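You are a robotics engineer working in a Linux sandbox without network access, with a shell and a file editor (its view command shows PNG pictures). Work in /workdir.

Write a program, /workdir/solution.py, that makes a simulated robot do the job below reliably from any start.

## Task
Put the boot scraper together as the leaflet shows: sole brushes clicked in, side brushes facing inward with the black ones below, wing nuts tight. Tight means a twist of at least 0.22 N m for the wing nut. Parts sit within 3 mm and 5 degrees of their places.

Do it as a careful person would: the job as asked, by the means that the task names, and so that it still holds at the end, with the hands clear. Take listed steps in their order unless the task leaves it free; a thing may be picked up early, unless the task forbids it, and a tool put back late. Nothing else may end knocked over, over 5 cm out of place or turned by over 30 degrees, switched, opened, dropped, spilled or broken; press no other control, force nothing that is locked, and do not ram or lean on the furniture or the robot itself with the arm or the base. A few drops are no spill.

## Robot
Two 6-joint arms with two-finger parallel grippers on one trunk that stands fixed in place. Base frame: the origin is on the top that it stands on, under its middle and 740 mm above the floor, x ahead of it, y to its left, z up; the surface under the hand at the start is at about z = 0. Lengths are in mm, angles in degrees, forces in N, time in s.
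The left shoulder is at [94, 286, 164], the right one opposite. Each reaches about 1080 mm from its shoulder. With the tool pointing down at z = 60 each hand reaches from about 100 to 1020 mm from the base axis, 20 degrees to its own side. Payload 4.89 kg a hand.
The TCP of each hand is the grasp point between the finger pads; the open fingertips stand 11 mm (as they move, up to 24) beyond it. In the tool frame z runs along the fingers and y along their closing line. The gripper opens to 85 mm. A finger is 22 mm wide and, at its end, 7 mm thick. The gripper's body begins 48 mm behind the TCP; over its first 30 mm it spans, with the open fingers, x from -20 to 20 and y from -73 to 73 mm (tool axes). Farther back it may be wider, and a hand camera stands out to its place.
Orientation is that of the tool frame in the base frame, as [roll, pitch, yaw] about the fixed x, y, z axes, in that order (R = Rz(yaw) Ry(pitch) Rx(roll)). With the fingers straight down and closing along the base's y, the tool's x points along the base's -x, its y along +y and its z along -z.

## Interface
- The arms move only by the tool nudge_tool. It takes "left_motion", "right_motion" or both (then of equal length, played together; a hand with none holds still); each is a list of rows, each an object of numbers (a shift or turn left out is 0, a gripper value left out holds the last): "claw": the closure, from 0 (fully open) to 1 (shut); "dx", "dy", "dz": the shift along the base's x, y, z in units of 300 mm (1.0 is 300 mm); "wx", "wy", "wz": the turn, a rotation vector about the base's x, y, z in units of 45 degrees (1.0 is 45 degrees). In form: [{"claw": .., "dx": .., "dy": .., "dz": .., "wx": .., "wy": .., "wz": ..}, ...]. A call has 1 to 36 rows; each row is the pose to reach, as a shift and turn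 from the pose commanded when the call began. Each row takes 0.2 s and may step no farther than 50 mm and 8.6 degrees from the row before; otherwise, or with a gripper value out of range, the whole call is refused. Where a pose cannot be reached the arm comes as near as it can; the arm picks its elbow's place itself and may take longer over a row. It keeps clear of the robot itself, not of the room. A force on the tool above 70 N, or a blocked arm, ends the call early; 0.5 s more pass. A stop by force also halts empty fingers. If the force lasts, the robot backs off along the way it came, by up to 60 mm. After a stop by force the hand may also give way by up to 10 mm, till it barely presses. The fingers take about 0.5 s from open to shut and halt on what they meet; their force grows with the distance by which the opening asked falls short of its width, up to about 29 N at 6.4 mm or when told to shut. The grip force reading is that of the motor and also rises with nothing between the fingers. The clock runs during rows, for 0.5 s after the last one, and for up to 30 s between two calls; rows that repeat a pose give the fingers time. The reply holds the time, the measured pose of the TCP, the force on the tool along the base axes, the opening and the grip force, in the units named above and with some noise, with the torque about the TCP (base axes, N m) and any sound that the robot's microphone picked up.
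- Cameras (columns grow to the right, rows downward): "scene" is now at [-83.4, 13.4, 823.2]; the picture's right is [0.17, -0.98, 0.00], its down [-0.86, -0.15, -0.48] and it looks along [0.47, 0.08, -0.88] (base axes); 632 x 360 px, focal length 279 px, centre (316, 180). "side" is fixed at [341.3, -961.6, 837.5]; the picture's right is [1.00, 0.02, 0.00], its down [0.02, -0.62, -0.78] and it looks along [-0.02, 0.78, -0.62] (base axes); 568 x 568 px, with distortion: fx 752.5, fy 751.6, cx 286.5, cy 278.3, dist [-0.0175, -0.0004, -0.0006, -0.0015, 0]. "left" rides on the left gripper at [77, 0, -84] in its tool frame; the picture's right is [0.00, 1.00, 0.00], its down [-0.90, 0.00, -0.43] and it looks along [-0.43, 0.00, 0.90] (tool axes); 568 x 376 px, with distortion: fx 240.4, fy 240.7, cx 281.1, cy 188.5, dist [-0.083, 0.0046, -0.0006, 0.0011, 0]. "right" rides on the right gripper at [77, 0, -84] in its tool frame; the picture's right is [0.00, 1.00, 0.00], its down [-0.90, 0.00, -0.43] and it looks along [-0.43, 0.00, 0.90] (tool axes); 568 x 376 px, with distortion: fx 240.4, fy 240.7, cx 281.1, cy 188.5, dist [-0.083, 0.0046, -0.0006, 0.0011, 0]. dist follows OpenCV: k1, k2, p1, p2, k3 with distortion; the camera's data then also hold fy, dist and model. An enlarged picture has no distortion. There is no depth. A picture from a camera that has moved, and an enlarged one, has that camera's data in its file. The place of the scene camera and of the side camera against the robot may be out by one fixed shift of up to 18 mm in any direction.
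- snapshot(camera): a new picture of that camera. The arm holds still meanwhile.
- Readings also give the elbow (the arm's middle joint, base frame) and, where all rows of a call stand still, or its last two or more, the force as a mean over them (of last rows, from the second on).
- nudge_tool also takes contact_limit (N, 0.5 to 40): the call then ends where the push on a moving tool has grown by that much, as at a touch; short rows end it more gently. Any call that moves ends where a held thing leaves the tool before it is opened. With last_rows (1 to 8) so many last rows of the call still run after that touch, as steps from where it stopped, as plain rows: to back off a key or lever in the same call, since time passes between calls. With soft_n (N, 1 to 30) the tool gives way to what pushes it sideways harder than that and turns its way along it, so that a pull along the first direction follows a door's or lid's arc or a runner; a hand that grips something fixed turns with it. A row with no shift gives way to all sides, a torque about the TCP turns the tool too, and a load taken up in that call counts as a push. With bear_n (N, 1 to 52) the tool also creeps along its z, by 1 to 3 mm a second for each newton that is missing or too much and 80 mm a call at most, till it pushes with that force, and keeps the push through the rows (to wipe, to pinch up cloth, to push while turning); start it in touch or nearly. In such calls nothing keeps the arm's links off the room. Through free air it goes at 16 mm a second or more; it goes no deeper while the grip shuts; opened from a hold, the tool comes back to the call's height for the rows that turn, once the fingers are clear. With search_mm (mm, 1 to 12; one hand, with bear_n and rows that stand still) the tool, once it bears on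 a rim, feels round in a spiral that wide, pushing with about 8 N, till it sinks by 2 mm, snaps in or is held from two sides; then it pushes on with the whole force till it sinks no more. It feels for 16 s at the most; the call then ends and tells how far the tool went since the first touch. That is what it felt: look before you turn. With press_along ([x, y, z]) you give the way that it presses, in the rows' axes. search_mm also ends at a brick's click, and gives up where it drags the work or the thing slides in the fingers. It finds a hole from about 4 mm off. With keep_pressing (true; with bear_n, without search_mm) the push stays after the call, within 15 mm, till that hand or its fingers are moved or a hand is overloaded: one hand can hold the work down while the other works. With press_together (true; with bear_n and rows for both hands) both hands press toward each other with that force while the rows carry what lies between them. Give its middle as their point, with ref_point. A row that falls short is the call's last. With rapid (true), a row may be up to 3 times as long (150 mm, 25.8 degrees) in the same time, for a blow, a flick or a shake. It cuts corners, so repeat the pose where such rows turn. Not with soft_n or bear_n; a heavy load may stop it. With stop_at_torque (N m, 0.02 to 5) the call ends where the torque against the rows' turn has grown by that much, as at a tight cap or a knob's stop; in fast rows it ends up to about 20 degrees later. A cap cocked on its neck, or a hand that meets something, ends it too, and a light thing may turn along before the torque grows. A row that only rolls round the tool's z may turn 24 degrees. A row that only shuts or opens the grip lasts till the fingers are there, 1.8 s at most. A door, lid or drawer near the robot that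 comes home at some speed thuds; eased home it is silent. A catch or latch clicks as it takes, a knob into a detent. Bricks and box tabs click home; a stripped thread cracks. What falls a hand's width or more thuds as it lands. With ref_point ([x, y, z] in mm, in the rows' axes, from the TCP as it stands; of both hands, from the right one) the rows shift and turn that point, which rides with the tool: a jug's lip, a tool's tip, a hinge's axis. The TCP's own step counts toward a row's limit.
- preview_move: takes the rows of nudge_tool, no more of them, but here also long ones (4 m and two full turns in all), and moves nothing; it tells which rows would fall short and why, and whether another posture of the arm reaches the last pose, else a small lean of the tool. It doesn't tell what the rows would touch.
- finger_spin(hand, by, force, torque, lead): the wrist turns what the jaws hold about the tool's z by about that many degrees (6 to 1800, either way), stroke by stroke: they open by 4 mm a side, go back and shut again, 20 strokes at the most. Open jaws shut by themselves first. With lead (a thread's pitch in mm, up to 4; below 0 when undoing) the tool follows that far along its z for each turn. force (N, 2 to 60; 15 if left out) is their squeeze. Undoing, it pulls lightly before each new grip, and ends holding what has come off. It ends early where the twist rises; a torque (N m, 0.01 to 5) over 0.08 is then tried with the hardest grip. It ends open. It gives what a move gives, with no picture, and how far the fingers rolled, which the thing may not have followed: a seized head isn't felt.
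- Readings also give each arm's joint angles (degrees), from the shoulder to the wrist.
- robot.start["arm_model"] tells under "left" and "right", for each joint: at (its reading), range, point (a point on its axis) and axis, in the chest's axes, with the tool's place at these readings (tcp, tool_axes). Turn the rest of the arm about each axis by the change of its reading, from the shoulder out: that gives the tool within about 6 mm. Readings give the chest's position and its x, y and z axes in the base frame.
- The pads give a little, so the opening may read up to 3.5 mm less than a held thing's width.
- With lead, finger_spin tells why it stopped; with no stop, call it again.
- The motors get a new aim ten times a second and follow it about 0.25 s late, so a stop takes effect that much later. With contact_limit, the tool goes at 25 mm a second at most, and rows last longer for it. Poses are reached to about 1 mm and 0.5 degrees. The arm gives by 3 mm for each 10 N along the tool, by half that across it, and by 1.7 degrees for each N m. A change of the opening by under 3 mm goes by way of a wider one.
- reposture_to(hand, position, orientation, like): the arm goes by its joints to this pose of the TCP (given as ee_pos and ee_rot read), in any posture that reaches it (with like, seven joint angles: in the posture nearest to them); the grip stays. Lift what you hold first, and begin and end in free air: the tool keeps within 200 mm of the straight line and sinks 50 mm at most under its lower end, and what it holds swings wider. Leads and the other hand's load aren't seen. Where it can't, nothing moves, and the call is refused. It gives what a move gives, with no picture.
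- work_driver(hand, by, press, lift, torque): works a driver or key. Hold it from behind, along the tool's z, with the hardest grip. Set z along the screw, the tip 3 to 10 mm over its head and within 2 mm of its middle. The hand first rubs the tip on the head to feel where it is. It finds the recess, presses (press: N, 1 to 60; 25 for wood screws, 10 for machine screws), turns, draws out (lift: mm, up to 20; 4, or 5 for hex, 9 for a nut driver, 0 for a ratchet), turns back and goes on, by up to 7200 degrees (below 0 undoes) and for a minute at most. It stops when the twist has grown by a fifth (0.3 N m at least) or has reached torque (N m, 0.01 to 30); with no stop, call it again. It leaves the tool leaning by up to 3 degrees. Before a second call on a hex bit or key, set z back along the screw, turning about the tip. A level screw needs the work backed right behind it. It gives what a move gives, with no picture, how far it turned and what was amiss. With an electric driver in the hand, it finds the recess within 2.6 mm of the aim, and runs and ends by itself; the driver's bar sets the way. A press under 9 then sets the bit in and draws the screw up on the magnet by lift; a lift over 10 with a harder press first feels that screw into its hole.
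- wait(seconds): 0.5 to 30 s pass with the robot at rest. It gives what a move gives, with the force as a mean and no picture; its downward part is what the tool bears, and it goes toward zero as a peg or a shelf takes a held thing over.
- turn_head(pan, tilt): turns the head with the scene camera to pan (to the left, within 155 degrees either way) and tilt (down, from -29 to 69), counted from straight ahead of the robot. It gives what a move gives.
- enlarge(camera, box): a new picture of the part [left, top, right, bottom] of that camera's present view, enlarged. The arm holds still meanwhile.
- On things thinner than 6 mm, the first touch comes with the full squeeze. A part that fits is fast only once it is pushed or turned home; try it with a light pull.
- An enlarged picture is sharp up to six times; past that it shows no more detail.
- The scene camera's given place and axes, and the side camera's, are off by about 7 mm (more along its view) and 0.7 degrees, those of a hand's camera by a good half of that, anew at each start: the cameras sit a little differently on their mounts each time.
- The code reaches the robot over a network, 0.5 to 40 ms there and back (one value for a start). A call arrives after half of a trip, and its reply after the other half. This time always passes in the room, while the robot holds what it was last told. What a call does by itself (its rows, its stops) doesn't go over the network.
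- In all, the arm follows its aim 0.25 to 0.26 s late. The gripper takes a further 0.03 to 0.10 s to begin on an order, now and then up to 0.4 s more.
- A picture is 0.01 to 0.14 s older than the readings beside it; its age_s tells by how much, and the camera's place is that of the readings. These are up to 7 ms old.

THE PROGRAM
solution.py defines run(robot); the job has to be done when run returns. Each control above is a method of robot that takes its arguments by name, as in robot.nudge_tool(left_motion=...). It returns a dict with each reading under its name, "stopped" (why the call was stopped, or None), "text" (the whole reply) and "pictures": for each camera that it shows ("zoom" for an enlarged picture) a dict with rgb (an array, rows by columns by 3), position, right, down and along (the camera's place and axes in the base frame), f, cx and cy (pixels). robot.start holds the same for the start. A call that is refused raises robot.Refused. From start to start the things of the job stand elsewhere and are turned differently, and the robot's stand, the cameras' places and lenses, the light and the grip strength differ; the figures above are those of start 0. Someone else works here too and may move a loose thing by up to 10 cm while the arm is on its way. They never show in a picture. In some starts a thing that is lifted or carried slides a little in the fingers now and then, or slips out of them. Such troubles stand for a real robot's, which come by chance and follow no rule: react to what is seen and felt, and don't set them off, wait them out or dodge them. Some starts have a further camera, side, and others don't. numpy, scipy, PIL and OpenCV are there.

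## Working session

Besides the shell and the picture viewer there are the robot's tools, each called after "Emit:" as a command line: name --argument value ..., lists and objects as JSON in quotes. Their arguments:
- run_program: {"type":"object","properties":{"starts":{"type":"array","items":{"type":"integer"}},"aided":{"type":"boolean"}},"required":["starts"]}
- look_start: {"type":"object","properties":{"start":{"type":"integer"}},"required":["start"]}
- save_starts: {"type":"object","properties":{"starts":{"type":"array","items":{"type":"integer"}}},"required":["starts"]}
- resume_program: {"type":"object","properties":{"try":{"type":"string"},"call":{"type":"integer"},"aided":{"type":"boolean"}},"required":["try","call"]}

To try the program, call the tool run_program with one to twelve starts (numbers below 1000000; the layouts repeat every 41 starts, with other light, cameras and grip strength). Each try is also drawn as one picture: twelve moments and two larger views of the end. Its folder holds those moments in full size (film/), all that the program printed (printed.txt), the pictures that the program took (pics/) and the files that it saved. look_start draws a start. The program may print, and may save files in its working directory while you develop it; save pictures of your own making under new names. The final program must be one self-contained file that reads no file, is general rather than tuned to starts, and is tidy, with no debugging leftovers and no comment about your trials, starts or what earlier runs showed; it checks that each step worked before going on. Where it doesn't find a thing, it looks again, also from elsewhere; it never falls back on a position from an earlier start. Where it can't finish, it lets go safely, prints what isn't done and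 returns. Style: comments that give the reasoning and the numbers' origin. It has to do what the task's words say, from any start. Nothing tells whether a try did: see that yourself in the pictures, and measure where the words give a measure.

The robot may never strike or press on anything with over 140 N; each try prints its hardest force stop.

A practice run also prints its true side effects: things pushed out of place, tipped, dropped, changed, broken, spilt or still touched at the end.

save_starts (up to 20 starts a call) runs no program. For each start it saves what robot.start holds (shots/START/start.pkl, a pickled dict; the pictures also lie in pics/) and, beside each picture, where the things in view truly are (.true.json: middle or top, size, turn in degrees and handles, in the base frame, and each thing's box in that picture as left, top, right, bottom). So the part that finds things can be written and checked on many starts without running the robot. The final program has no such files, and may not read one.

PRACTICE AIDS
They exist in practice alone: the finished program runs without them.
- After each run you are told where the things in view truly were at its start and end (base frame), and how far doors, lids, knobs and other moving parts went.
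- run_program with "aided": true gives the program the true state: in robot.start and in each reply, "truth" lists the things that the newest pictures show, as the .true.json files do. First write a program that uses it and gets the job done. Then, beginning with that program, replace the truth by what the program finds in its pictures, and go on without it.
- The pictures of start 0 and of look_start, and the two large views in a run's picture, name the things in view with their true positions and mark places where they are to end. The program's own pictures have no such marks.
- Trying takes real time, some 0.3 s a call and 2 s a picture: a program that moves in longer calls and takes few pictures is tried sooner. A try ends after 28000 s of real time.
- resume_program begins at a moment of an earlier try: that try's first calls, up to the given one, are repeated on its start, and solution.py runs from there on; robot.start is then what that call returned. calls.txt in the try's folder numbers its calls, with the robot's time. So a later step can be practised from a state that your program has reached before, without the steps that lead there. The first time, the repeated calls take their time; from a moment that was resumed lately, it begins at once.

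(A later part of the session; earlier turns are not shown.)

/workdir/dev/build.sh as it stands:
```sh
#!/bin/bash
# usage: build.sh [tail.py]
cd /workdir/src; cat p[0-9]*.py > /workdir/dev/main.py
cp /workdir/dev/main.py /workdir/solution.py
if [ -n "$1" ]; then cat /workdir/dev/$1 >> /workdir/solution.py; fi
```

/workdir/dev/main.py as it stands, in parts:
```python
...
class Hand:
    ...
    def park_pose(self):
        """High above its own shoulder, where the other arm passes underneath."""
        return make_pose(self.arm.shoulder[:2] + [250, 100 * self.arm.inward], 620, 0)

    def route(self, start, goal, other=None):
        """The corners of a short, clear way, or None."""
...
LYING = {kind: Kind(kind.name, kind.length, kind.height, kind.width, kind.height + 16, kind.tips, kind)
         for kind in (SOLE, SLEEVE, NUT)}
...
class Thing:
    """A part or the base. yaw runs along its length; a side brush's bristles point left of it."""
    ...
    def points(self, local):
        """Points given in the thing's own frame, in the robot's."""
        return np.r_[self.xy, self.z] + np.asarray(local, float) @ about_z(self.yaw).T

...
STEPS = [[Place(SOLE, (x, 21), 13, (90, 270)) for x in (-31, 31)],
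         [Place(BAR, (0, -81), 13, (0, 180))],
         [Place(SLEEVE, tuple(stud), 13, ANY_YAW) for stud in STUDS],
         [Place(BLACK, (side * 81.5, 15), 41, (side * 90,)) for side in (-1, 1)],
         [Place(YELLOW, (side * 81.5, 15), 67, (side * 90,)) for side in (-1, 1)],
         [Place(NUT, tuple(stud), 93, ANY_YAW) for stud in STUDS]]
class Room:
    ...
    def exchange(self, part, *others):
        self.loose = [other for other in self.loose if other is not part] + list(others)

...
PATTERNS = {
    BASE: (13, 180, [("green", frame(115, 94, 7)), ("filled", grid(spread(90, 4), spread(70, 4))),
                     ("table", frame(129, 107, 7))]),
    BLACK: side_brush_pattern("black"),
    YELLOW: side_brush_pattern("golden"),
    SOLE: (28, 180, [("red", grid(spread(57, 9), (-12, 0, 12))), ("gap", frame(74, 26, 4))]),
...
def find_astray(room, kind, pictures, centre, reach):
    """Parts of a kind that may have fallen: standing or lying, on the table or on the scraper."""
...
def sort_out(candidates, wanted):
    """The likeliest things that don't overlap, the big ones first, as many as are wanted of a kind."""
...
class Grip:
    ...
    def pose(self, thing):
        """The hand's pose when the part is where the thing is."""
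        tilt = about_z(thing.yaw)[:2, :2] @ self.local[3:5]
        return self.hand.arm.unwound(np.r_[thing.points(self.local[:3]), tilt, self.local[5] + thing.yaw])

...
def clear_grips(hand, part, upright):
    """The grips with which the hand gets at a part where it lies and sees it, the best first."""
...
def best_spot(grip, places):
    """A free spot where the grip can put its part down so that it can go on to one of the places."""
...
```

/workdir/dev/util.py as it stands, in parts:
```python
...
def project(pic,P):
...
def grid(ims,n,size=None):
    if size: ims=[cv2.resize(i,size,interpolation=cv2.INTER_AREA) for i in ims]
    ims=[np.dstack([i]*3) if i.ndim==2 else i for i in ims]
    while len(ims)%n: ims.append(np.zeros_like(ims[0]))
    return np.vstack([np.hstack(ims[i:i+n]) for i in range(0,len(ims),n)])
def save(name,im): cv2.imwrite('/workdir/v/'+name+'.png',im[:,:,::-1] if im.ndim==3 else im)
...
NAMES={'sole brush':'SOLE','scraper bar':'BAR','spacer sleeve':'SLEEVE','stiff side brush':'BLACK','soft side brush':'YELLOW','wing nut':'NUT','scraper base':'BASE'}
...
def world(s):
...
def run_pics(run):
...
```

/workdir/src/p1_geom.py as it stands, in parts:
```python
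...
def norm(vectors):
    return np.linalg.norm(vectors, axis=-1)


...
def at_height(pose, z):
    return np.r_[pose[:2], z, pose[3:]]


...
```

```bash
cd /workdir; cat dev/tail_log.py dev/util.py dev/ed.py dev/t11.py dev/t21.py dev/tail_drop.py
```

```text
import pickle, time, traceback
np.set_printoptions(precision=1,suppress=True,linewidth=200)
OUT=open('log.txt','w',buffering=1); CALLS=open('all.txt','w',buffering=1)
NAMES={'sole brush':SOLE,'scraper bar':BAR,'spacer sleeve':SLEEVE,'stiff side brush':BLACK,'soft side brush':YELLOW,'wing nut':NUT,'scraper base':BASE}
G=dict(n=0,t=0,truth=[],pics=[],tag='',real=time.time())
def say(*a):
    s='%4d %5.0f '%(G['n'],G['t'])+' '.join(('%.2f'%x if isinstance(x,(float,np.floating)) else str(x)) for x in a); print(s,file=OUT); print(s,file=CALLS)
class Spy:
    def __init__(s,robot): s.r=robot; s.start=robot.start; s.Refused=robot.Refused
    def __getattr__(s,n):
        def f(**k):
            r=getattr(s.r,n)(**k); G['n']+=1; G['t']=r.get('time_s',G['t'])
            if n in('snapshot','enlarge'): G['truth']=r.get('truth',[])
            if n=='nudge_tool':
                side='left' if 'left_motion' in k else 'right'; rows=k[side+'_motion']
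                heard=[l for l in r['text'].splitlines() if l.startswith('heard')]
                print('   %d %.1f %s r%d'%(G['n'],G['t'],side[0],len(rows)),{a:b for a,b in k.items() if 'motion' not in a} or '',r[side+'_ee_pos'],r[side+'_ee_rot'],'F',r[side+'_wrist_force'],'M',r[side+'_moment'],'w',r[side+'_gripper_width'],(r['stopped'] or '')[:110],heard or '',file=CALLS)
                if heard or (r['stopped'] and not re.search('torque grew|as much as was asked',r['stopped'])): say('   !',heard,r['stopped'])
                if 'search_mm' in k: say('   search:',[l for l in r['text'].splitlines() if not re.match('(left|right|time|chest|head)',l)])
            return r
        return f
import re
def true(kind,xy):
    c=[t for t in G['truth'] if NAMES.get(t['name']) is kind]
    if not c: return None
    t=min(c,key=lambda t:norm(np.array(t['centre'])-xy))
    return np.array(t['centre'],float),t['yaw']-(90 if kind in (SOLE,BLACK,YELLOW) else 0),t.get('tilt',0)
def off(thing,yaw):
    t=true(thing.kind,thing.points([0,0,thing.kind.height/2]))
    if t is None: return ''
    return 'true-est %s dz %.1f yaw %.1f tilt %s'%((t[0][:2]-thing.xy)@about_z(yaw)[:2,:2],t[0][2]-thing.z-(50 if thing.kind is BASE else thing.kind.height/2),0 if thing.kind is SLEEVE else wrap(t[1]-thing.yaw,180),t[2])
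def pack(p,hand,tag,**k):
    return dict(tag=tag,n=G['n'],side=hand.side,pose=hand.pose,width=hand.width,img=cv2.imencode('.jpg',p.rgb,[cv2.IMWRITE_JPEG_QUALITY,97,cv2.IMWRITE_JPEG_SAMPLING_FACTOR,cv2.IMWRITE_JPEG_SAMPLING_FACTOR_444])[1],hidden=np.packbits(p.hidden),
      place=p.given_place,axes=p.given_axes,focal=p.focal,centre=p.centre,dist=p.distortion,mount=hand.camera.mount,tint=hand.camera.table_tint,truth=G['truth'],**k)
def flat(t): return None if t is None else (t.kind.name,t.xy,t.yaw,t.z)
def _pic(name):
    old=getattr(Hand,name)
    def new(self,*a):
        p=old(self,*a); G['pics'].append(pack(p,self,G['tag'],how=name,base=flat(self.room.base),held=flat(self.grip and self.grip.part(self.pose)),arg=G.get('arg'),filled=len(self.room.filled))); return p
    setattr(Hand,name,new)
_pic('zoom'); _pic('snapshot')
def hook(name,before=None,after=None):
    old=globals()[name]
    def new(*a,**k):
        tag=G['tag']; G['tag']=name
        if before: before(*a,**k)
        try: r=old(*a,**k)
        except Trouble as e:
            if not getattr(e,'said',0): say('TROUBLE in',name,':',e); e.said=1
            raise
        finally: G['tag']=tag
        if after: after(r,*a,**k)
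        return r
    globals()[name]=new
hook('calibrate',after=lambda r,h:say('calibrate',r,h[0].room.base.xy,h[0].room.base.yaw,h[0].room.base.z,off(h[0].room.base,0)))
hook('survey',after=lambda r,h:say('survey',h[0].room.corner,len(h[0].room.clutter),[(p.kind.name[:4],*np.round(p.xy).astype(int).tolist(),round(float(p.score),2)) for p in h[0].room.loose if p.score<SURE_MATCH[p.kind]],len(h[0].room.loose)))
hook('look_down',before=lambda h,xy:G.update(arg=xy))
hook('search',before=lambda h,k,n=None:say('search',k.name,n),after=lambda r,h,k,n=None:say('  known',[(*np.round(p.xy).astype(int).tolist(),round(float(p.score),2)) for p in h[0].room.loose if p.kind is k]))
hook('locate_base',before=lambda h,o:G.update(b=h.room.base),after=lambda r,h,o:say('  base',h.room.base.xy-G['b'].xy,h.room.base.yaw-G['b'].yaw,off(h.room.base,0)))
hook('inspect',before=lambda h,p,**k:G.update(arg=flat(p)),after=lambda r,h,p,**k:say('  inspect',r.xy-p.xy,r.yaw-p.yaw,off(r,h.pose[5])))
hook('seen_in_hand',after=lambda r,h:say('  in hand',np.array2string(r,precision=2),'w',h.width,off(h.grip.part(h.pose),h.pose[5])))
hook('pick_up',before=lambda g,p:say('PICK',g.hand.side,p.kind.name,p.xy,'local',g.local,'open',g.opening,'cost',g.cost))
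hook('put_down',after=lambda r,h,p=None:say('PUT',h.room.loose[-1].xy))
hook('pull_base',before=lambda h:say('PULL',h[0].room.base.xy),after=lambda r,h:say('  pulled',h[0].room.base.xy))
G['states']=[]
def state(H):
    r=H[0].room
    return dict(n=G['n'],corner=r.corner,fixtures=r.fixtures,clutter=list(r.clutter),base=flat(r.base),loose=[flat(p)+(p.score,) for p in r.loose],filled=[[i for i,q in enumerate(itertools.chain(*STEPS)) if q==p][0] for p in r.filled],
        hands=[dict(pose=h.pose,aim=h.aim,shunned=list(h.shunned),grip=h.grip and (h.grip.kind.name,h.grip.local,h.grip.opening,h.grip.width)) for h in H])
class Enough(Exception): pass
def count(*a):
    G['troubles']=G.get('troubles',0)+1
    if a: G['states'].append(state(a[0]))
    if G['troubles']>LIMIT: raise Enough()
hook('line_up'); hook('recover',before=count); hook('advance',before=lambda *a: G['t']>MAXT and (G.update(troubles=99),count()))
hook('slide_in',after=lambda r,h,home:say('  slide',r,h.pose[2]-home[2],'calls',G['n']-G['n0'],'xy',(h.pose-home)[:2]@about_z(home[5])[:2,:2]),before=lambda *a:G.update(n0=G['n']))
hook('thread_on',after=lambda r,h:say('  thread',r,h.pose[2],'calls',G['n']-G['n0']),before=lambda *a:G.update(n0=G['n']))
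LIMIT=6; MAXT=2000
hook('click_in',after=lambda r,h,home:say('  click',r,h.pose[2]-home[2]))
hook('start_nut',after=lambda r,h:say('  start nut',r,h.grip.part(h.pose).z))
hook('tighten',after=lambda r,h,f:say('  tight',(f[2]-h.pose[2])/.625,h.moment[2]))
hook('fit',after=lambda r,h,p,y:say('FITTED',p.kind.name,p.xy))
_run=run
def run(robot):
    try: _run(Spy(robot))
    except Enough: say('ENOUGH')
    except BaseException:
        say(traceback.format_exc()); raise
    finally:
        say('END cpu',time.process_time(),'real',time.time()-G['real'],'pics',len(G['pics'])); pickle.dump(G['pics'],open('data.pkl','wb')); pickle.dump(G['states'],open('states.pkl','wb'))
import numpy as np, cv2, pickle, json, glob, os
from scipy.spatial.transform import Rotation as Rot
def project(pic,P):
    P=np.atleast_2d(P)-pic['position']
    z=P@pic['along']; x=P@pic['right']/z; y=P@pic['down']/z
    bad=z<=0
    if 'dist' in pic and pic['dist'] is not None:
        k1,k2,p1,p2,k3=pic['dist']; r2=x*x+y*y; g=1+k1*r2+k2*r2*r2; bad|=r2>3.5
        x,y=x*g+2*p1*x*y+p2*(r2+2*x*x), y*g+p1*(r2+2*y*y)+2*p2*x*y
    o=np.c_[pic['f']*x+pic['cx'],pic.get('fy',pic['f'])*y+pic['cy']]; o[bad]=-1e4
    return o
def rays(pic,uv):
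    uv=np.atleast_2d(np.array(uv,float))
    K=np.array([[pic['f'],0,pic['cx']],[0,pic.get('fy',pic['f']),pic['cy']],[0,0,1]])
    n=cv2.undistortPointsIter(uv[:,None],K,np.array(pic.get('dist',np.zeros(5)),float),None,None,(3,40,1e-9))[:,0]
    return n[:,:1]*pic['right']+n[:,1:]*pic['down']+pic['along']
def onplane(pic,uv,z):
    d=rays(pic,uv); return pic['position']+d*((z-pic['position'][2])/d[:,2:])
def ortho(pic,x0,x1,y0,y1,res,z=0):
    xs=np.arange(x1,x0,-res); ys=np.arange(y1,y0,-res)
    X,Y=np.meshgrid(xs,ys,indexing='ij')
    uv=project(pic,np.c_[X.ravel(),Y.ravel(),np.full(X.size,z)]).reshape(*X.shape,2).astype(np.float32)
    return cv2.remap(pic['rgb'],uv[...,0],uv[...,1],cv2.INTER_LINEAR)
def loadpic(path):
    d=json.load(open(path[:-4]+'.json'))
    d={k:(np.array(v,float) if isinstance(v,list) else v) for k,v in d.items()}
    d['rgb']=cv2.imread(path)[:,:,::-1].copy(); return d
def start(s): return pickle.load(open(f'/workdir/shots/{s}/start.pkl','rb'))
def truth(s):
    T={}
    for f in glob.glob(f'/workdir/shots/{s}/pics/*.true.json'):
        for t in json.load(open(f))['things']: T[(t['name'],tuple(t['centre']))]=t
    return list(T.values())
def grid(ims,n,size=None):
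    if size: ims=[cv2.resize(i,size,interpolation=cv2.INTER_AREA) for i in ims]
    ims=[np.dstack([i]*3) if i.ndim==2 else i for i in ims]
    while len(ims)%n: ims.append(np.zeros_like(ims[0]))
    return np.vstack([np.hstack(ims[i:i+n]) for i in range(0,len(ims),n)])
def save(name,im): cv2.imwrite('/workdir/v/'+name+'.png',im[:,:,::-1] if im.ndim==3 else im)
def unpack(d,cams):
    import main as M
    p=M.Picture.__new__(M.Picture)
    p.rgb=cv2.imdecode(d['img'],1); p.camera=cams[d['side']]
    p.given_place,p.given_axes,p.focal,p.centre,p.distortion=d['place'],d['axes'],d['focal'],d['centre'],d['dist']
    p.hidden=np.unpackbits(d['hidden'])[:p.rgb.shape[0]*p.rgb.shape[1]].reshape(p.rgb.shape[:2])
    p.meta=d; return p
NAMES={'sole brush':'SOLE','scraper bar':'BAR','spacer sleeve':'SLEEVE','stiff side brush':'BLACK','soft side brush':'YELLOW','wing nut':'NUT','scraper base':'BASE'}
def thing_of(t):
    import main as M
    k=getattr(M,NAMES[t['name']])
    return M.Thing(k,np.array(t['centre'][:2],float),t['yaw']-(90 if k in (M.SOLE,M.BLACK,M.YELLOW) else 0),t['foot_top_z'][0])
def load(path):
    import main as M
    D=pickle.load(open(path,'rb')); cams={'left':M.Camera(),'right':M.Camera()}
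    P=[unpack(d,cams) for d in D['pics']]
    for p in P:
        if p.meta['tag']=='first': M.learn_table_tint(p)
    things=[]
    for t in D['truth']:
        t=thing_of(t)
        if not any(o.kind is t.kind and np.linalg.norm(o.xy-t.xy)<10 for o in things): things.append(t)
    return P,things,cams
def world(s):
    import main as M
    d=pickle.load(open('/workdir/dev/rooms.pkl','rb'))[s]; room=M.Room(); room.corner,room.fixtures,room.clutter=d['corner'],d['fixtures'],d['clutter']
    K={k.name:k for k in list(M.KIT)+[M.BASE]}; T=[M.Thing(K[n],xy,yaw) for n,xy,yaw in d['things']]
    room.base=[t for t in T if t.kind is M.BASE][0]; room.loose=[t for t in T if t.kind is not M.BASE]
    class R: pass
    R.start=start(s); R.start.setdefault('text','')
    L,Rr=M.Hand(R,'left',room),M.Hand(R,'right',room); L.other,Rr.other=Rr,L
    return room,(L,Rr)
def run_pics(run):
    import main as M
    K={k.name:k for k in list(M.KIT)+[M.BASE]}; out=[]
    for d in pickle.load(open(f'/workdir/runs/{run}/data.pkl','rb')):
        cam=M.Camera(); cam.mount=d['mount']; cam.table_tint=d['tint']; p=unpack(d,{d['side']:cam})
        for key in('base','held','arg'):
            v=d.get(key); setattr(p,key,M.Thing(K[v[0]],v[1],v[2],v[3]) if isinstance(v,tuple) else v)
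        p.tag,p.n,p.pose=d['tag'],d['n'],d['pose']; out.append(p)
    return out
def drawn(p,thing=None,outline=None,text=''):
    import main as M
    im=p.rgb.copy(); im[p.hidden>0]=im[p.hidden>0]*.7+[0,0,40]
    if thing is not None:
        for u in p.project(thing.points((outline or M.OUTLINES[thing.kind]).edges[:,:3])): cv2.circle(im,tuple(np.round(u).astype(int)),1,(255,0,0),-1)
    cv2.putText(im,'%d %s'%(p.n,text),(5,20),0,.7,(255,255,0),2); return im
def replay_room(run,s):
    import main as M
    P=run_pics(run); room,H=world(s); L=[p for p in P if p.tag=='look_down'][:16]
    last={p.meta['side']:p.camera.mount for p in P}
    for p in L: p.camera.mount=last[p.meta['side']]
    views=[(L[i].arg,L[i:i+2]) for i in range(0,len(L),2)]
    room.base=[p for p in P if p.tag=='inspect'][0].base; room.loose=[]; room.clutter=[]
    plan=M.map_table(room,views)
    for v in views: M.note_parts(room,*v)
    room.clutter=M.clutter(plan,room.boxes())
    return room,H
def restore(run,i,s):
    import main as M, itertools
    d=pickle.load(open(f'/workdir/runs/{run}/states.pkl','rb'))[i]
    K={k.name:k for k in list(M.KIT)+[M.BASE]}
    room=M.Room(); room.corner,room.fixtures,room.clutter=d['corner'],d['fixtures'],d['clutter']
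    T=lambda v:M.Thing(K[v[0]],*v[1:])
    room.base=T(d['base']); room.loose=[T(v) for v in d['loose']]; A=list(itertools.chain(*M.STEPS)); room.filled=[A[i] for i in d['filled']]
    class R: pass
    R.start=start(s); R.start.setdefault('text','')
    L,Rr=M.Hand(R,'left',room),M.Hand(R,'right',room); L.other,Rr.other=Rr,L
    for h,v in zip((L,Rr),d['hands']): h.pose,h.aim,h.shunned=v['pose'],v['aim'],v['shunned']
    return room,(L,Rr),d
import re,os
os.chdir('/workdir/src')
def sub(f,a,b,n=1):
    s=open(f).read(); assert s.count(a)>=1,(f,a); open(f,'w').write(s.replace(a,b,n))
def func(f,name,new):
    s=open(f).read()
    m=re.search(r'^def %s\(.*?\n(?=\n\n\S|\n*\Z)'%name,s,re.S|re.M); assert m,name
    open(f,'w').write(s[:m.start()]+new.lstrip('\n')+s[m.end():])
from util import *
import main as M,time,sys
np.set_printoptions(precision=0,suppress=True,linewidth=170)
for s in map(int,sys.argv[1:]) if sys.argv[1:] else range(20):
    room,H=world(s); t0=time.time(); out=[]
    if M.out_of_reach(H,room.base,4):
        for d in (20,32,45,70,100):
            ok=[st for st in M.STUDS if not M.out_of_reach(H,M.replace(room.base,xy=room.base.points([*(d*st/M.norm(st)),0])[:2]),8)]
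            if ok: break
        out.append('DRAG %d %s'%(d,ok)); st=ok[0]; room.base=M.replace(room.base,xy=room.base.points([*(d*st/M.norm(st)),0])[:2])
        out.append('way:%s'%[p.kind.name for p in room.loose if M.box_distance(p.spine()*[1,1,0],room.scraper()).min()<p.kind.width/2+6])
        room.loose=[p for p in room.loose if M.box_distance(p.spine()*[1,1,0],room.scraper()).min()>=p.kind.width/2+6]
    for step in M.STEPS:
        k=step[0].kind
        for n in range(12):
            parts=[p for p in room.loose if p.kind is k]; places=[p for p in step if p not in room.filled]
            if not parts or not places: break
            w=M.best_fitting(H,parts,places)
            if w:
                if w[0].cost>30: out.append('(%s %.0f)'%(k.name,w[0].cost))
                room.filled.append(w[2]); room.loose=[p for p in room.loose if p is not w[1]]; continue
            G=sorted([(g,p) for p in parts for h in H for g in M.clear_grips(h,p,False)[:1]],key=lambda a:a[0].cost)
            if not G: out.append('[%s %s NO GRIP]'%(k.name,[p.xy for p in parts])); break
            g,p=G[0]; room.loose=[q for q in room.loose if q is not p]
            spot=M.best_spot(M.replace(g,local=g.level),places)
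            out.append('[%s %s %s%.0f %s->%s]'%(k.name.split()[0],p.xy,g.hand.side[0],g.cost,g.local[3:],spot and spot.xy))
            if spot: room.loose.append(spot)
    print(s,'%.0fs'%(time.time()-t0),' '.join(out),flush=True)
from util import *; import main as M, time
np.set_printoptions(precision=1,suppress=True,linewidth=200)
for r in (1,7,8,10):
    P=run_pics('021_start%d'%r); room,H=world(r)
    for p in P:
        if p.tag=='close':
            t=min(p.meta['truth'],key=lambda t:np.linalg.norm(np.array(t['centre'])[:2]-p.arg[:2]))
            k=getattr(M,NAMES[t['name']])
            if k not in M.LYING: continue
            out=[]
            for v in (k,M.LYING[k]):
                f=M.find(v,[p],np.array(t['centre'][:2]),30,room.furniture())
                out.append('%.2f %s %4.0f'%(f[0].score,f[0].xy-t['centre'][:2],M.wrap(f[0].yaw-t['yaw'],180)) if f else '-')
            ray=p.place-t['centre']; sl=np.degrees(np.arctan2(M.norm(ray[:2]),ray[2]))
            if t.get('tilt',90 if t['centre'][2]<12 else 0)>5 or (len(out[1])>1 and float(out[1][:4])>.55): print(r,p.n,k.name,t.get('tilt'),t['centre'][2],'slant %.0f'%sl,out)

import pickle, time, traceback
np.set_printoptions(precision=1,suppress=True,linewidth=200)
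OUT=open('log.txt','w',buffering=1); CALLS=open('all.txt','w',buffering=1)
NAMES={'sole brush':SOLE,'scraper bar':BAR,'spacer sleeve':SLEEVE,'stiff side brush':BLACK,'soft side brush':YELLOW,'wing nut':NUT,'scraper base':BASE}
G=dict(n=0,t=0,truth=[],pics=[],tag='',real=time.time())
def say(*a):
    s='%4d %5.0f '%(G['n'],G['t'])+' '.join(('%.2f'%x if isinstance(x,(float,np.floating)) else str(x)) for x in a); print(s,file=OUT); print(s,file=CALLS)
class Spy:
    def __init__(s,robot): s.r=robot; s.start=robot.start; s.Refused=robot.Refused
    def __getattr__(s,n):
        def f(**k):
            r=getattr(s.r,n)(**k); G['n']+=1; G['t']=r.get('time_s',G['t'])
            if n in('snapshot','enlarge'): G['truth']=r.get('truth',[])
            if n=='nudge_tool':
                side='left' if 'left_motion' in k else 'right'; rows=k[side+'_motion']
                heard=[l for l in r['text'].splitlines() if l.startswith('heard')]
                print('   %d %.1f %s r%d'%(G['n'],G['t'],side[0],len(rows)),{a:b for a,b in k.items() if 'motion' not in a} or '',r[side+'_ee_pos'],r[side+'_ee_rot'],'F',r[side+'_wrist_force'],'M',r[side+'_moment'],'w',r[side+'_gripper_width'],(r['stopped'] or '')[:110],heard or '',file=CALLS)
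                if heard or (r['stopped'] and not re.search('torque grew|as much as was asked',r['stopped'])): say('   !',heard,r['stopped'])
                if 'search_mm' in k: say('   search:',[l for l in r['text'].splitlines() if not re.match('(left|right|time|chest|head)',l)])
            return r
        return f
import re
def true(kind,xy):
    c=[t for t in G['truth'] if NAMES.get(t['name']) is kind]
    if not c: return None
    t=min(c,key=lambda t:norm(np.array(t['centre'])-xy))
    return np.array(t['centre'],float),t['yaw']-(90 if kind in (SOLE,BLACK,YELLOW) else 0),t.get('tilt',0)
def off(thing,yaw):
    t=true(thing.kind,thing.points([0,0,thing.kind.height/2]))
    if t is None: return ''
    return 'true-est %s dz %.1f yaw %.1f tilt %s'%((t[0][:2]-thing.xy)@about_z(yaw)[:2,:2],t[0][2]-thing.z-(50 if thing.kind is BASE else thing.kind.height/2),0 if thing.kind is SLEEVE else wrap(t[1]-thing.yaw,180),t[2])
def pack(p,hand,tag,**k):
    return dict(tag=tag,n=G['n'],side=hand.side,pose=hand.pose,width=hand.width,img=cv2.imencode('.jpg',p.rgb,[cv2.IMWRITE_JPEG_QUALITY,97,cv2.IMWRITE_JPEG_SAMPLING_FACTOR,cv2.IMWRITE_JPEG_SAMPLING_FACTOR_444])[1],hidden=np.packbits(p.hidden),
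      place=p.given_place,axes=p.given_axes,focal=p.focal,centre=p.centre,dist=p.distortion,mount=hand.camera.mount,tint=hand.camera.table_tint,truth=G['truth'],**k)
def flat(t): return None if t is None else (t.kind.name,t.xy,t.yaw,t.z)
def _pic(name):
    old=getattr(Hand,name)
    def new(self,*a):
        p=old(self,*a); G['pics'].append(pack(p,self,G['tag'],how=name,base=flat(self.room.base),held=flat(self.grip and self.grip.part(self.pose)),arg=G.get('arg'),filled=len(self.room.filled))); return p
    setattr(Hand,name,new)
_pic('zoom'); _pic('snapshot')
def hook(name,before=None,after=None):
    old=globals()[name]
    def new(*a,**k):
        tag=G['tag']; G['tag']=name
        if before: before(*a,**k)
        try: r=old(*a,**k)
        except Trouble as e:
            if not getattr(e,'said',0): say('TROUBLE in',name,':',e); e.said=1
            raise
        finally: G['tag']=tag
        if after: after(r,*a,**k)
        return r
    globals()[name]=new
hook('calibrate',after=lambda r,h:say('calibrate',r,h[0].room.base.xy,h[0].room.base.yaw,h[0].room.base.z,off(h[0].room.base,0)))
hook('survey',after=lambda r,h:say('survey',h[0].room.corner,len(h[0].room.clutter),[(p.kind.name[:4],*np.round(p.xy).astype(int).tolist(),round(float(p.score),2)) for p in h[0].room.loose if p.score<SURE_MATCH[p.kind]],len(h[0].room.loose)))
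hook('look_down',before=lambda h,xy:G.update(arg=xy))
hook('search',before=lambda h,k,n=None:say('search',k.name,n),after=lambda r,h,k,n=None:say('  known',[(*np.round(p.xy).astype(int).tolist(),round(float(p.score),2)) for p in h[0].room.loose if p.kind is k]))
hook('locate_base',before=lambda h,o:G.update(b=h.room.base),after=lambda r,h,o:say('  base',h.room.base.xy-G['b'].xy,h.room.base.yaw-G['b'].yaw,off(h.room.base,0)))
hook('inspect',before=lambda h,p,**k:G.update(arg=flat(p)),after=lambda r,h,p,**k:say('  inspect',r.xy-p.xy,r.yaw-p.yaw,off(r,h.pose[5])))
hook('seen_in_hand',after=lambda r,h:say('  in hand',np.array2string(r,precision=2),'w',h.width,off(h.grip.part(h.pose),h.pose[5])))
hook('pick_up',before=lambda g,p:say('PICK',g.hand.side,p.kind.name,p.xy,'local',g.local,'open',g.opening,'cost',g.cost))
hook('put_down',after=lambda r,h,p=None:say('PUT',h.room.loose[-1].xy))
hook('pull_base',before=lambda h:say('PULL',h[0].room.base.xy),after=lambda r,h:say('  pulled',h[0].room.base.xy))
G['states']=[]
def state(H):
    r=H[0].room
    return dict(n=G['n'],corner=r.corner,fixtures=r.fixtures,clutter=list(r.clutter),base=flat(r.base),loose=[flat(p)+(p.score,) for p in r.loose],filled=[[i for i,q in enumerate(itertools.chain(*STEPS)) if q==p][0] for p in r.filled],
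        hands=[dict(pose=h.pose,aim=h.aim,shunned=list(h.shunned),grip=h.grip and (h.grip.kind.name,h.grip.local,h.grip.opening,h.grip.width)) for h in H])
class Enough(Exception): pass
def count(*a):
    G['troubles']=G.get('troubles',0)+1
    if a: G['states'].append(state(a[0]))
    if G['troubles']>LIMIT: raise Enough()
hook('line_up'); hook('recover',before=count); hook('advance',before=lambda *a: G['t']>MAXT and (G.update(troubles=99),count()))
hook('slide_in',after=lambda r,h,home:say('  slide',r,h.pose[2]-home[2],'calls',G['n']-G['n0'],'xy',(h.pose-home)[:2]@about_z(home[5])[:2,:2]),before=lambda *a:G.update(n0=G['n']))
hook('thread_on',after=lambda r,h:say('  thread',r,h.pose[2],'calls',G['n']-G['n0']),before=lambda *a:G.update(n0=G['n']))
LIMIT=6; MAXT=2000
hook('click_in',after=lambda r,h,home:say('  click',r,h.pose[2]-home[2]))
hook('start_nut',after=lambda r,h:say('  start nut',r,h.grip.part(h.pose).z))
hook('tighten',after=lambda r,h,f:say('  tight',(f[2]-h.pose[2])/.625,h.moment[2]))
hook('fit',after=lambda r,h,p,y:say('FITTED',p.kind.name,p.xy))
_run=run
def run(robot):
    try: _run(Spy(robot))
    except Enough: say('ENOUGH')
    except BaseException:
        say(traceback.format_exc()); raise
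    finally:
        say('END cpu',time.process_time(),'real',time.time()-G['real'],'pics',len(G['pics'])); pickle.dump(G['pics'],open('data.pkl','wb')); pickle.dump(G['states'],open('states.pkl','wb'))
def assemble(hands):
    room=hands[0].room; rng=np.random.default_rng(int(room.base.xy.sum()))
    for part in sorted(room.loose,key=lambda p:-p.kind.length):
        if part.kind in (BLACK,): continue
        try:
            picks=[g for h in hands for g in clear_grips(h,part,False)[:1]]
            if not picks: continue
            grip=min(picks,key=lambda g:g.cost+5*g.hand.parked); hand=grip.hand
            pick_up(grip,part)
            hand.grip=None
            hand.follow([hand.aim+[0,0,0,0,0,0],hand.aim+np.r_[rng.normal(0,6,2),0,0,0,0],hand.aim+np.r_[rng.normal(0,10,2),0,0,0,0]],hand.width+6)
            hand.hold(5,60)
            G['tag']='dropped'; G['arg']=flat(part); hand.snapshot()
            c=[t for t in G['truth'] if NAMES.get(t['name']) is part.kind and not any(norm(np.array(t['centre'][:2])-o.xy)<8 for o in room.loose)]
            t=min(c,key=lambda t:norm(np.array(t['centre'][:2])-part.xy)) if c else None
            say('DROP',part.kind.name,part.xy,t and {k:t[k] for k in t if k not in('name','box','handles')})
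            if t:
                c=np.array(t['centre'],float); G['arg']=c
                look_down(hands,c[:2])
                G['tag']='close'
                for h in (hand,):
                    f=h.viewpoint(c,190,130)
                    if f is not None: h.travel(f[0]); h.zoom(c+on_table(ring(part.kind.length/2+25)))
                room.clutter.append(box(c[:2],t['yaw'],*t['size'][:2],40))
        except Trouble as e:
            say('skip',e); free_hands(hands)
```

```bash
cd /workdir/dev; ./build.sh; cat > t24.py <<'E'
from util import *; import main as M, time
np.set_printoptions(precision=1,suppress=True,linewidth=200)
ims=[]
for r in (1,7,8,10):
    P=run_pics('021_start%d'%r); room,H=world(r)
    for p in P:
        if p.tag=='close':
            t=min(p.meta['truth'],key=lambda t:np.linalg.norm(np.array(t['centre'])[:2]-p.arg[:2]))
            k=getattr(M,NAMES[t['name']])
            if k not in M.LYING: continue
            if not (t.get('tilt',0)>5 or (k is M.SLEEVE and t['centre'][2]<12)): continue
            c=np.array(t['centre'][:2],float)
            f=M.sort_out(M.find_astray(room,k,[p],c,30),lambda k:1)
            print(r,p.n,k.name,t.get('tilt'),t['centre'],t['yaw'],[(x.kind.tipped_from is not None,round(x.score,2),x.xy-c,round(x.yaw)) for x in f])
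            if not f: continue
            f=f[0]; im=p.rgb.copy()
            for name,pts in M.PATTERNS[f.kind][2]:
                for u in p.project(f.points(np.c_[pts,np.full(len(pts),M.PATTERNS[f.kind][0])])): cv2.circle(im,tuple(np.round(u).astype(int)),3,(0,0,255) if name in('ground','gap') else (255,0,0),-1)
            a,b=p.project(f.points([[0,0,5],[0,25,5]])); cv2.arrowedLine(im,tuple(a.astype(int)),tuple(b.astype(int)),(0,255,0),2)
            ims.append(cv2.resize(im,(420,420)))
            room.loose=[q for q in room.loose if M.norm(q.xy-c)>60]
            for h in H:
                t0=time.time(); G=M.clear_grips(h,f,False)
                print('   ',h.side,[(round(g.cost),g.local) for g in G if g.righted],len(G),'%.1fs'%(time.time()-t0))
                for g in G[:1]:
                    if g.righted: t0=time.time(); s=M.best_spot(g.righted,None); print('      spot',s and (s.xy,s.yaw),'%.1fs'%(time.time()-t0))
save('a',grid(ims,3))
E
python t24.py; (python t11.py 0 1 2 3 4 > /tmp/a1 & python t11.py 5 6 7 8 9 > /tmp/a2 & python t11.py 10 11 12 13 14 >/tmp/a3 & python t11.py 15 16 17 18 19 > /tmp/a4; wait; cat /tmp/a[1-4] | cut -c1-260); nproc
```

```text
8 126 sole brush 111 [230.0, -387.0, 21.0] 101.0 [(True, 0.89, array([-0.7,  3.5]), 12)]
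    left [(-80, array([  0.,   0.,  45.,   0.,   0., 180.]))] 143 0.5s
      spot (array([120., -94.]), 90) 0.2s
    right [] 86 0.4s
8 211 wing nut 122 [327.0, -253.0, 7.0] -126.0 [(True, 1.0, array([ 0.7, -0.3]), 52)]
    left [] 44 0.1s
    right [] 40 0.1s
8 235 wing nut 90 [505.0, 444.0, 8.0] -165.0 [(True, 1.0, array([ 0.7, -0.3]), 194)]
    left [] 8 0.1s
    right [] 4 0.1s
10 133 sole brush 96 [339.0, 457.0, 18.0] 108.0 [(True, 1.0, array([0.7, 1.2]), 18)]
    left [] 50 0.3s
    right [] 144 0.4s
0 13s (sleeve 59) [yellow [521. 453.] l12 [ -0. -12.   0.]->[270. -71.]] [wing [441. 511.] l24 [ -0. -24.   0.]->[320. 304.]]
1 17s DRAG 45 [array([95., 65.])] way:['yellow side brush'] [sole [144. 613.] l12 [ -0. -12.   0.]->[120. 156.]] [sleeve [346. 667.] l0 [0. 0. 0.]->[470. 231.]]
2 29s [sole [248. 438.] r15 [0. 0. 0.]->[145.  81.]] [sleeve [615. 374.] l12 [ -0. -12.   0.]->[470.  81.]] [sleeve [ 581. -172.] l12 [  3. -12.  15.]->[470.  81.]] [sleeve [611. 451.] l24 [ 17. -17.  45.]->[470.  81.]] (black side brush 56) (yellow side brush
3 20s DRAG 32 [array([-95.,  65.])] way:['black side brush'] (sole brush 47) [scraper [463. 461.] l0 [0. 0. 0.]->[495. 331.]] (sleeve 33) [wing [634. 100.] l17 [  0.  12. 180.]->[320. 581.]] [wing [123. 612.] l46 [-12.  34.  20.]->[295. 581.]]
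4 21s [sole [412. 683.] l34 [15.  0.  0.]->[195.   6.]] [sleeve [202. 569.] l12 [ -0. -12.   0.]->[470. 281.]] [sleeve [612. 530.] l24 [-17. -17. 315.]->[470. 256.]] (wing nut 42) [wing [560.  27.] l22 [  4. -11.  20.]->[320. 456.]]
5 17s (sole brush 44) [sole [208. 559.] l24 [ -0. -24.   0.]->[170. 181.]] [sleeve [221. 694.] l24 [ -0. -24.   0.]->[195. 206.]] [black [349. 454.] l58 [15.  0.  0.]->[170. 181.]] (yellow side brush 36) [wing [570. 658.] l12 [ -0. -12.   0.]->[370. 106.]]
6 22s [sole [ 238. -279.] r16 [8. 0. 0.]->[120. 106.]] [sole [390. 433.] r24 [ 0. 24.  0.]->[145.   6.]]
7 31s DRAG 45 [array([ 95., -35.])] way:[] (sole brush 43) [sole [ 249. -290.] r47 [15.  0.  0.]->[ 120. -119.]] (scraper bar 47) [sleeve [ 667. -200.] l12 [-12.   0. 270.]->[445. -19.]] (wing nut 40) (wing nut 54) [wing [584. 397.] l22 [ -4. -11. 160.]->[245.
8 27s [sole [ 220. -283.] l22 [ -0. -12.   0.]->[ 145. -119.]] [sole [407. 505.] l103 [30.  0.  0.]->[120. -94.]] [sleeve [451. 423.] r12 [-10.   6. 240.]->[120.  56.]] (wing nut 48) [wing [538. 457.] r46 [ 12. -34.  20.]->[320. -69.]]
9 14s [sole [549. 467.] l24 [  0.  24. 180.]->[470. 404.]] [sole [ 298. -235.] l80 [0. 0. 0.]->[470. 404.]] (yellow side brush 53) [yellow [280. 457.] l12 [ -0. -12.   0.]->[220. -71.]] [wing [396. 492.] l20 [ -0. -12.   0.]->[420. 129.]]
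10 14s [sole [320. 465.] r43 [-8. 12.  0.]->[145.  77.]] (sleeve 42) [wing [462. -52.] l26 [  4. -11.  20.]->[145.  52.]]
11 19s [sole [265. 503.] l30 [-15.   0. 180.]->[120. -96.]] (sleeve 48) [sleeve [571. 384.] l52 [-8.  8. 45.]->[420. 129.]] [black [222. 313.] r36 [ -0. -12.   0.]->[ 270. -171.]] [wing [507. 514.] l24 [ -0. -24.   0.]->[245. 304.]]
12 17s DRAG 20 [array([95., 65.])] way:[] [sleeve [607. 527.] l25 [ 21. -12.  60.]->[470. 256.]] (black side brush 52) [yellow [276. 101.] l59 [15.  0.  0.]->[320. 456.]] [wing [253. 696.] l34 [ -8.  23. 200.]->[345.  81.]] [wing [615.   8.] l34 [-8. 23. 20.]-
13 17s (sole brush 43) [sleeve [484. 458.] l24 [  6. -23.  15.]->[445.  77.]] (yellow side brush 48) (wing nut 37) [wing [377. 487.] r69 [-24.   0. 270.]->[295. 252.]]
14 25s DRAG 32 [array([ 95., -35.])] way:[] [sole [265. 467.] r18 [ -0. -12. 180.]->[ 120. -119.]] (wing nut 47) [wing [452. 176.] l22 [-4. 11. 20.]->[295. 231.]]
15 15s (sole brush 47) (black side brush 51) [yellow [282. -37.] l40 [15.  0.  0.]->[270. -67.]] (wing nut 34) [wing [484. 488.] l12 [ -0. -12.   0.]->[420. 108.]]
16 17s [sole [251. 553.] l16 [ -8.   0. 180.]->[120. -94.]] [sleeve [367. 604.] l24 [ 17. -17.  45.]->[445. 306.]] [yellow [298. 431.] l12 [ 0. 12.  0.]->[295. 356.]] (wing nut 34)
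17 24s [sole [611. 413.] l28 [ 8. 12.  0.]->[145.  56.]] (scraper bar 47) [sleeve [275. 449.] r12 [ -0. -12.   0.]->[145.  81.]] [sleeve [ 559. -171.] l12 [ -0. -12.   0.]->[145.  56.]] [wing [370. 465.] l24 [ -0. -24.   0.]->[320. -94.]] [wing [ 221. -320.] l
18 18s DRAG 45 [array([-95.,  65.])] way:[] (scraper bar 47) [black [209. 599.] l12 [ -0. -12.   0.]->[295. 631.]] [wing [325. 800.] l24 [ -0. -24.   0.]->[345. 606.]]
19 25s [sole [ 216. -276.] l24 [ -0. -24.   0.]->[145.   6.]] [sole [475. 438.] r36 [ 0. 36.  0.]->[145.   6.]] [sleeve [235. 445.] r12 [ -0. -12.   0.]->[145.  81.]] (yellow side brush 34) (wing nut 41)
2
```

View /workdir/v/a.png

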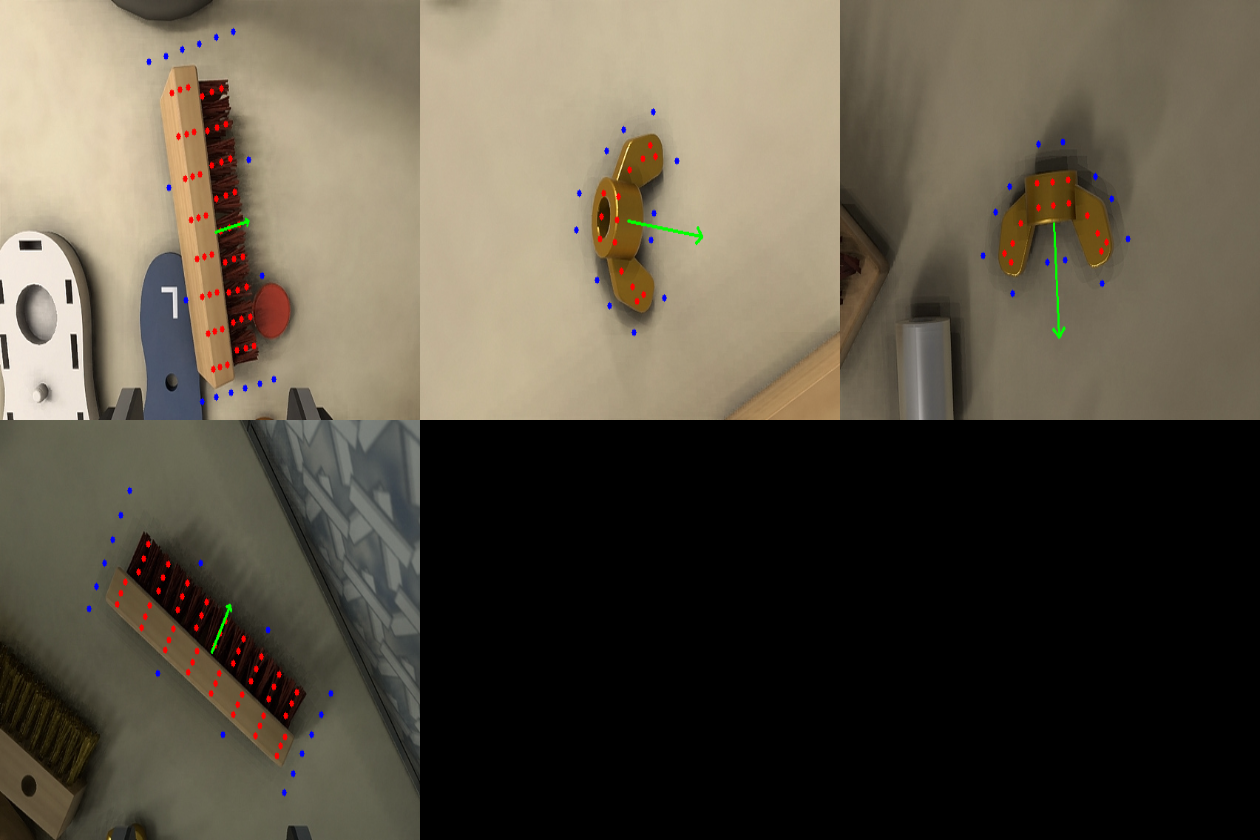

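```bash
cd /workdir/dev; cat > t25.py <<'E'
from util import *; import main as M, time, itertools,sys
np.set_printoptions(precision=0,suppress=True,linewidth=200)
P=run_pics('021_start8'); room,H=world(8)
for p in P:
    if p.n in (233,234,235):
        for t in p.meta['truth']:
            if 'sleeve' in t['name'] and t['centre'][2]<12:
                c=np.array(t['centre'][:2],float)
                print(p.n,t['centre'],t['yaw'],[(x.kind.tipped_from is not None,round(x.score,2),x.xy-c,round(x.yaw)) for x in M.find_astray(room,M.SLEEVE,[p],c,30)])
for s in map(int,sys.argv[1:]):
  for k,nstep in ((M.SOLE,0),(M.SLEEVE,2),(M.NUT,5)):
    room,H=world(s)
    for step in M.STEPS[:nstep]:
        room.filled+=step; room.loose=[p for p in room.loose if p.kind is not step[0].kind]
    old=[p for p in room.loose if p.kind is k][0]
    part=M.Thing(M.LYING[k],old.xy,old.yaw,astray=True); room.exchange(old)
    out=[]; t0=time.time()
    for i in range(3):
        G=sorted([g for h in H for g in M.clear_grips(h,part,False)[:1]],key=lambda g:g.cost)
        if not G: out.append('NO GRIP'); break
        g=G[0]; spot=M.best_spot(g.righted or M.replace(g,local=g.level),None)
        out.append('%s %.0f %s -> %s'%(g.hand.side[0],g.cost,g.local[3:],spot and (spot.xy,spot.yaw)))
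        if not spot or g.righted:
            if spot:
                h=g.hand; h.grip=g.righted; out.append('route %s'%(h.route(M.at_height(g.pose(part),180),M.at_height(g.righted.pose(spot),180),h.other.park_pose()) is not None))
            break
        part=M.replace(spot,astray=True)
    print(s,k.name,old.xy,'%.0fs'%(time.time()-t0),' | '.join(out),flush=True)
E
python t25.py 0 1 2 3 4 5 > /tmp/a1 & python t25.py 6 7 8 9 10 11 > /tmp/a2; wait; cat /tmp/a1; tail -18 /tmp/a2
```

```text
235 [469.0, 402.0, 8.0] 12.0 [(False, 0.71, array([2., 8.]), 0), (True, 0.45, array([-1.,  6.]), 10)]
0 sole brush [307. 525.] 2s l -73 [0. 0. 0.] -> (array([ 470., -196.]), 270) | route True
0 sleeve [456. 175.] 1s l 27 [  0.  -0. 270.] -> (array([420., 179.]), 0) | l -100 [-50.   0.  90.] -> (array([420., 179.]), 0) | route True
0 wing nut [425. 405.] 1s l -100 [-43.   0. 270.] -> (array([270., -71.]), 0) | route True
1 sole brush [302. -57.] 2s l -100 [0. 0. 0.] -> (array([120., 156.]), 270) | route True
1 sleeve [497. 422.] 2s l 10 [ 0.  0. 90.] -> (array([445., 281.]), 0) | l -100 [-40.   0. 270.] -> (array([445., 256.]), 0) | route True
1 wing nut [474. 471.] 1s l -56 [-43.   0. 270.] -> (array([445., 231.]), 0) | route True
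2 sole brush [248. 438.] 4s r 15 [0. 0. 0.] -> (array([145.,  81.]), 90) | r -100 [0. 0. 0.] -> (array([145., -94.]), 90) | route True
2 sleeve [615. 374.] 1s l 12 [ -0. -12.   0.] -> (array([470.,  81.]), 0) | l -100 [-40.   0. 270.] -> (array([470.,  81.]), 0) | route True
2 wing nut [467. 156.] 1s l 12 [ -0. -12.   0.] -> (array([345., 281.]), 270) | l -100 [-55.   0.  90.] -> (array([145.,  81.]), 0) | route True
3 sole brush [423. 776.] 2s l -53 [0. 0. 0.] -> (array([145.,  81.]), 135) | route True
3 sleeve [255. 781.] 1s l 12 [12. -0. 90.] -> (array([470., 381.]), 0) | l -100 [-40.   0. 270.] -> (array([470., 381.]), 0) | route True
3 wing nut [494. 581.] 1s l 9 [0. 0. 0.] -> (array([295., 556.]), 45) | l -100 [-43.   0. 270.] -> (array([320., 556.]), 135) | route True
4 sole brush [412. 683.] 3s l 34 [15.  0.  0.] -> (array([195.,   6.]), 315) | l -100 [0. 0. 0.] -> (array([145.,   6.]), 90) | route True
4 sleeve [612. 530.] 1s l 48 [-12.   0.  90.] -> (array([120., 231.]), 180) | l -95 [-40.   0. 270.] -> (array([470., 231.]), 0) | route True
4 wing nut [459. 435.] 1s l 4 [0. 0. 0.] -> (array([320.,  81.]), 225) | l -100 [-55.   0.  90.] -> (array([320., 106.]), 315) | route True
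5 sole brush [208. 559.] 3s l 24 [ -0. -24.   0.] -> (array([145., 206.]), 45) | l -53 [0. 0. 0.] -> (array([145., 181.]), 45) | route True
5 sleeve [355. 664.] 1s l -63 [-50.   0.  90.] -> (array([470., 106.]), 0) | route True
5 wing nut [493. 261.] 1s l 0 [ -0.   0. 180.] -> (array([345., 106.]), 135) | l -100 [-43.   0. 270.] -> (array([345., 106.]), 0) | route True
6 sole brush [390. 433.] 5s r 24 [ 0. 24.  0.] -> (array([145.,   6.]), 270) | l -100 [0. 0. 0.] -> (array([120., 106.]), 135) | route True
6 sleeve [401. 304.] 1s l -98 [-40.   0. 270.] -> (array([470.,  56.]), 180) | route True
6 wing nut [418. 362.] 2s l 0 [0. 0. 0.] -> (array([ 270., -119.]), 90) | r -100 [-43.   0. 270.] -> (array([ 295., -119.]), 270) | route True
7 sole brush [312. 411.] 1s l -64 [0. 0. 0.] -> (array([ 120., -119.]), 90) | route True
7 sleeve [414. 276.] 1s l -98 [-50.   0.  90.] -> (array([420.,  56.]), 0) | route True
7 wing nut [395. 489.] 1s l 36 [ -0. -36.   0.] -> (array([420.,   6.]), 225) | l -100 [-55.   0.  90.] -> (array([295., 231.]), 135) | route True
8 sole brush [407. 505.] 3s l 103 [30.  0.  0.] -> (array([120., -94.]), 270) | l -100 [0. 0. 0.] -> (array([ 170., -169.]), 90) | route True
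8 sleeve [487. 162.] 1s l 0 [  0.  -0. 270.] -> (array([470., 206.]), 0) | l -72 [-40.   0. 270.] -> (array([470., 181.]), 0) | route True
8 wing nut [538. 457.] 1s l 69 [24. -0. 90.] -> (array([295., -94.]), 270) | l -100 [-43.   0. 270.] -> (array([320., -69.]), 0) | route True
9 sole brush [549. 467.] 3s l 24 [  0.  24. 180.] -> (array([470., 404.]), 180) | l -100 [  0.   0. 180.] -> (array([ 120., -121.]), 90) | route True
9 sleeve [448. 154.] 1s l 0 [ 0.  0. 90.] -> (array([420., 179.]), 0) | l -100 [-50.   0.  90.] -> (array([420., 154.]), 180) | route True
9 wing nut [396. 492.] 1s r -64 [-43.   0. 270.] -> (array([245., -71.]), 45) | route True
10 sole brush [320. 465.] 4s r 43 [-8. 12.  0.] -> (array([145.,  77.]), 90) | r -100 [0. 0. 0.] -> (array([145., -48.]), 90) | route True
10 sleeve [455. 268.] 1s l 0 [ 0.  0. 90.] -> (array([470., 102.]), 0) | l -100 [-40.   0. 270.] -> (array([470., 102.]), 180) | route True
10 wing nut [374. 351.] 1s l 0 [0. 0. 0.] -> (array([295., -98.]), 225) | l -100 [-55.   0.  90.] -> (array([145., 102.]), 0) | route True
11 sole brush [265. 503.] 3s l 30 [-15.   0. 180.] -> (array([120., -96.]), 90) | l -100 [  0.   0. 180.] -> (array([ 120., -121.]), 90) | route True
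11 sleeve [398. 478.] 1s l 12 [-12.   0.  90.] -> (array([145., -46.]), 0) | l -100 [-40.   0. 270.] -> (array([420., 204.]), 180) | route True
11 wing nut [414. 300.] 1s l 0 [0. 0. 0.] -> (array([245., -46.]), 90) | r -62 [-43.   0. 270.] -> (array([270., -46.]), 45) | route True
```

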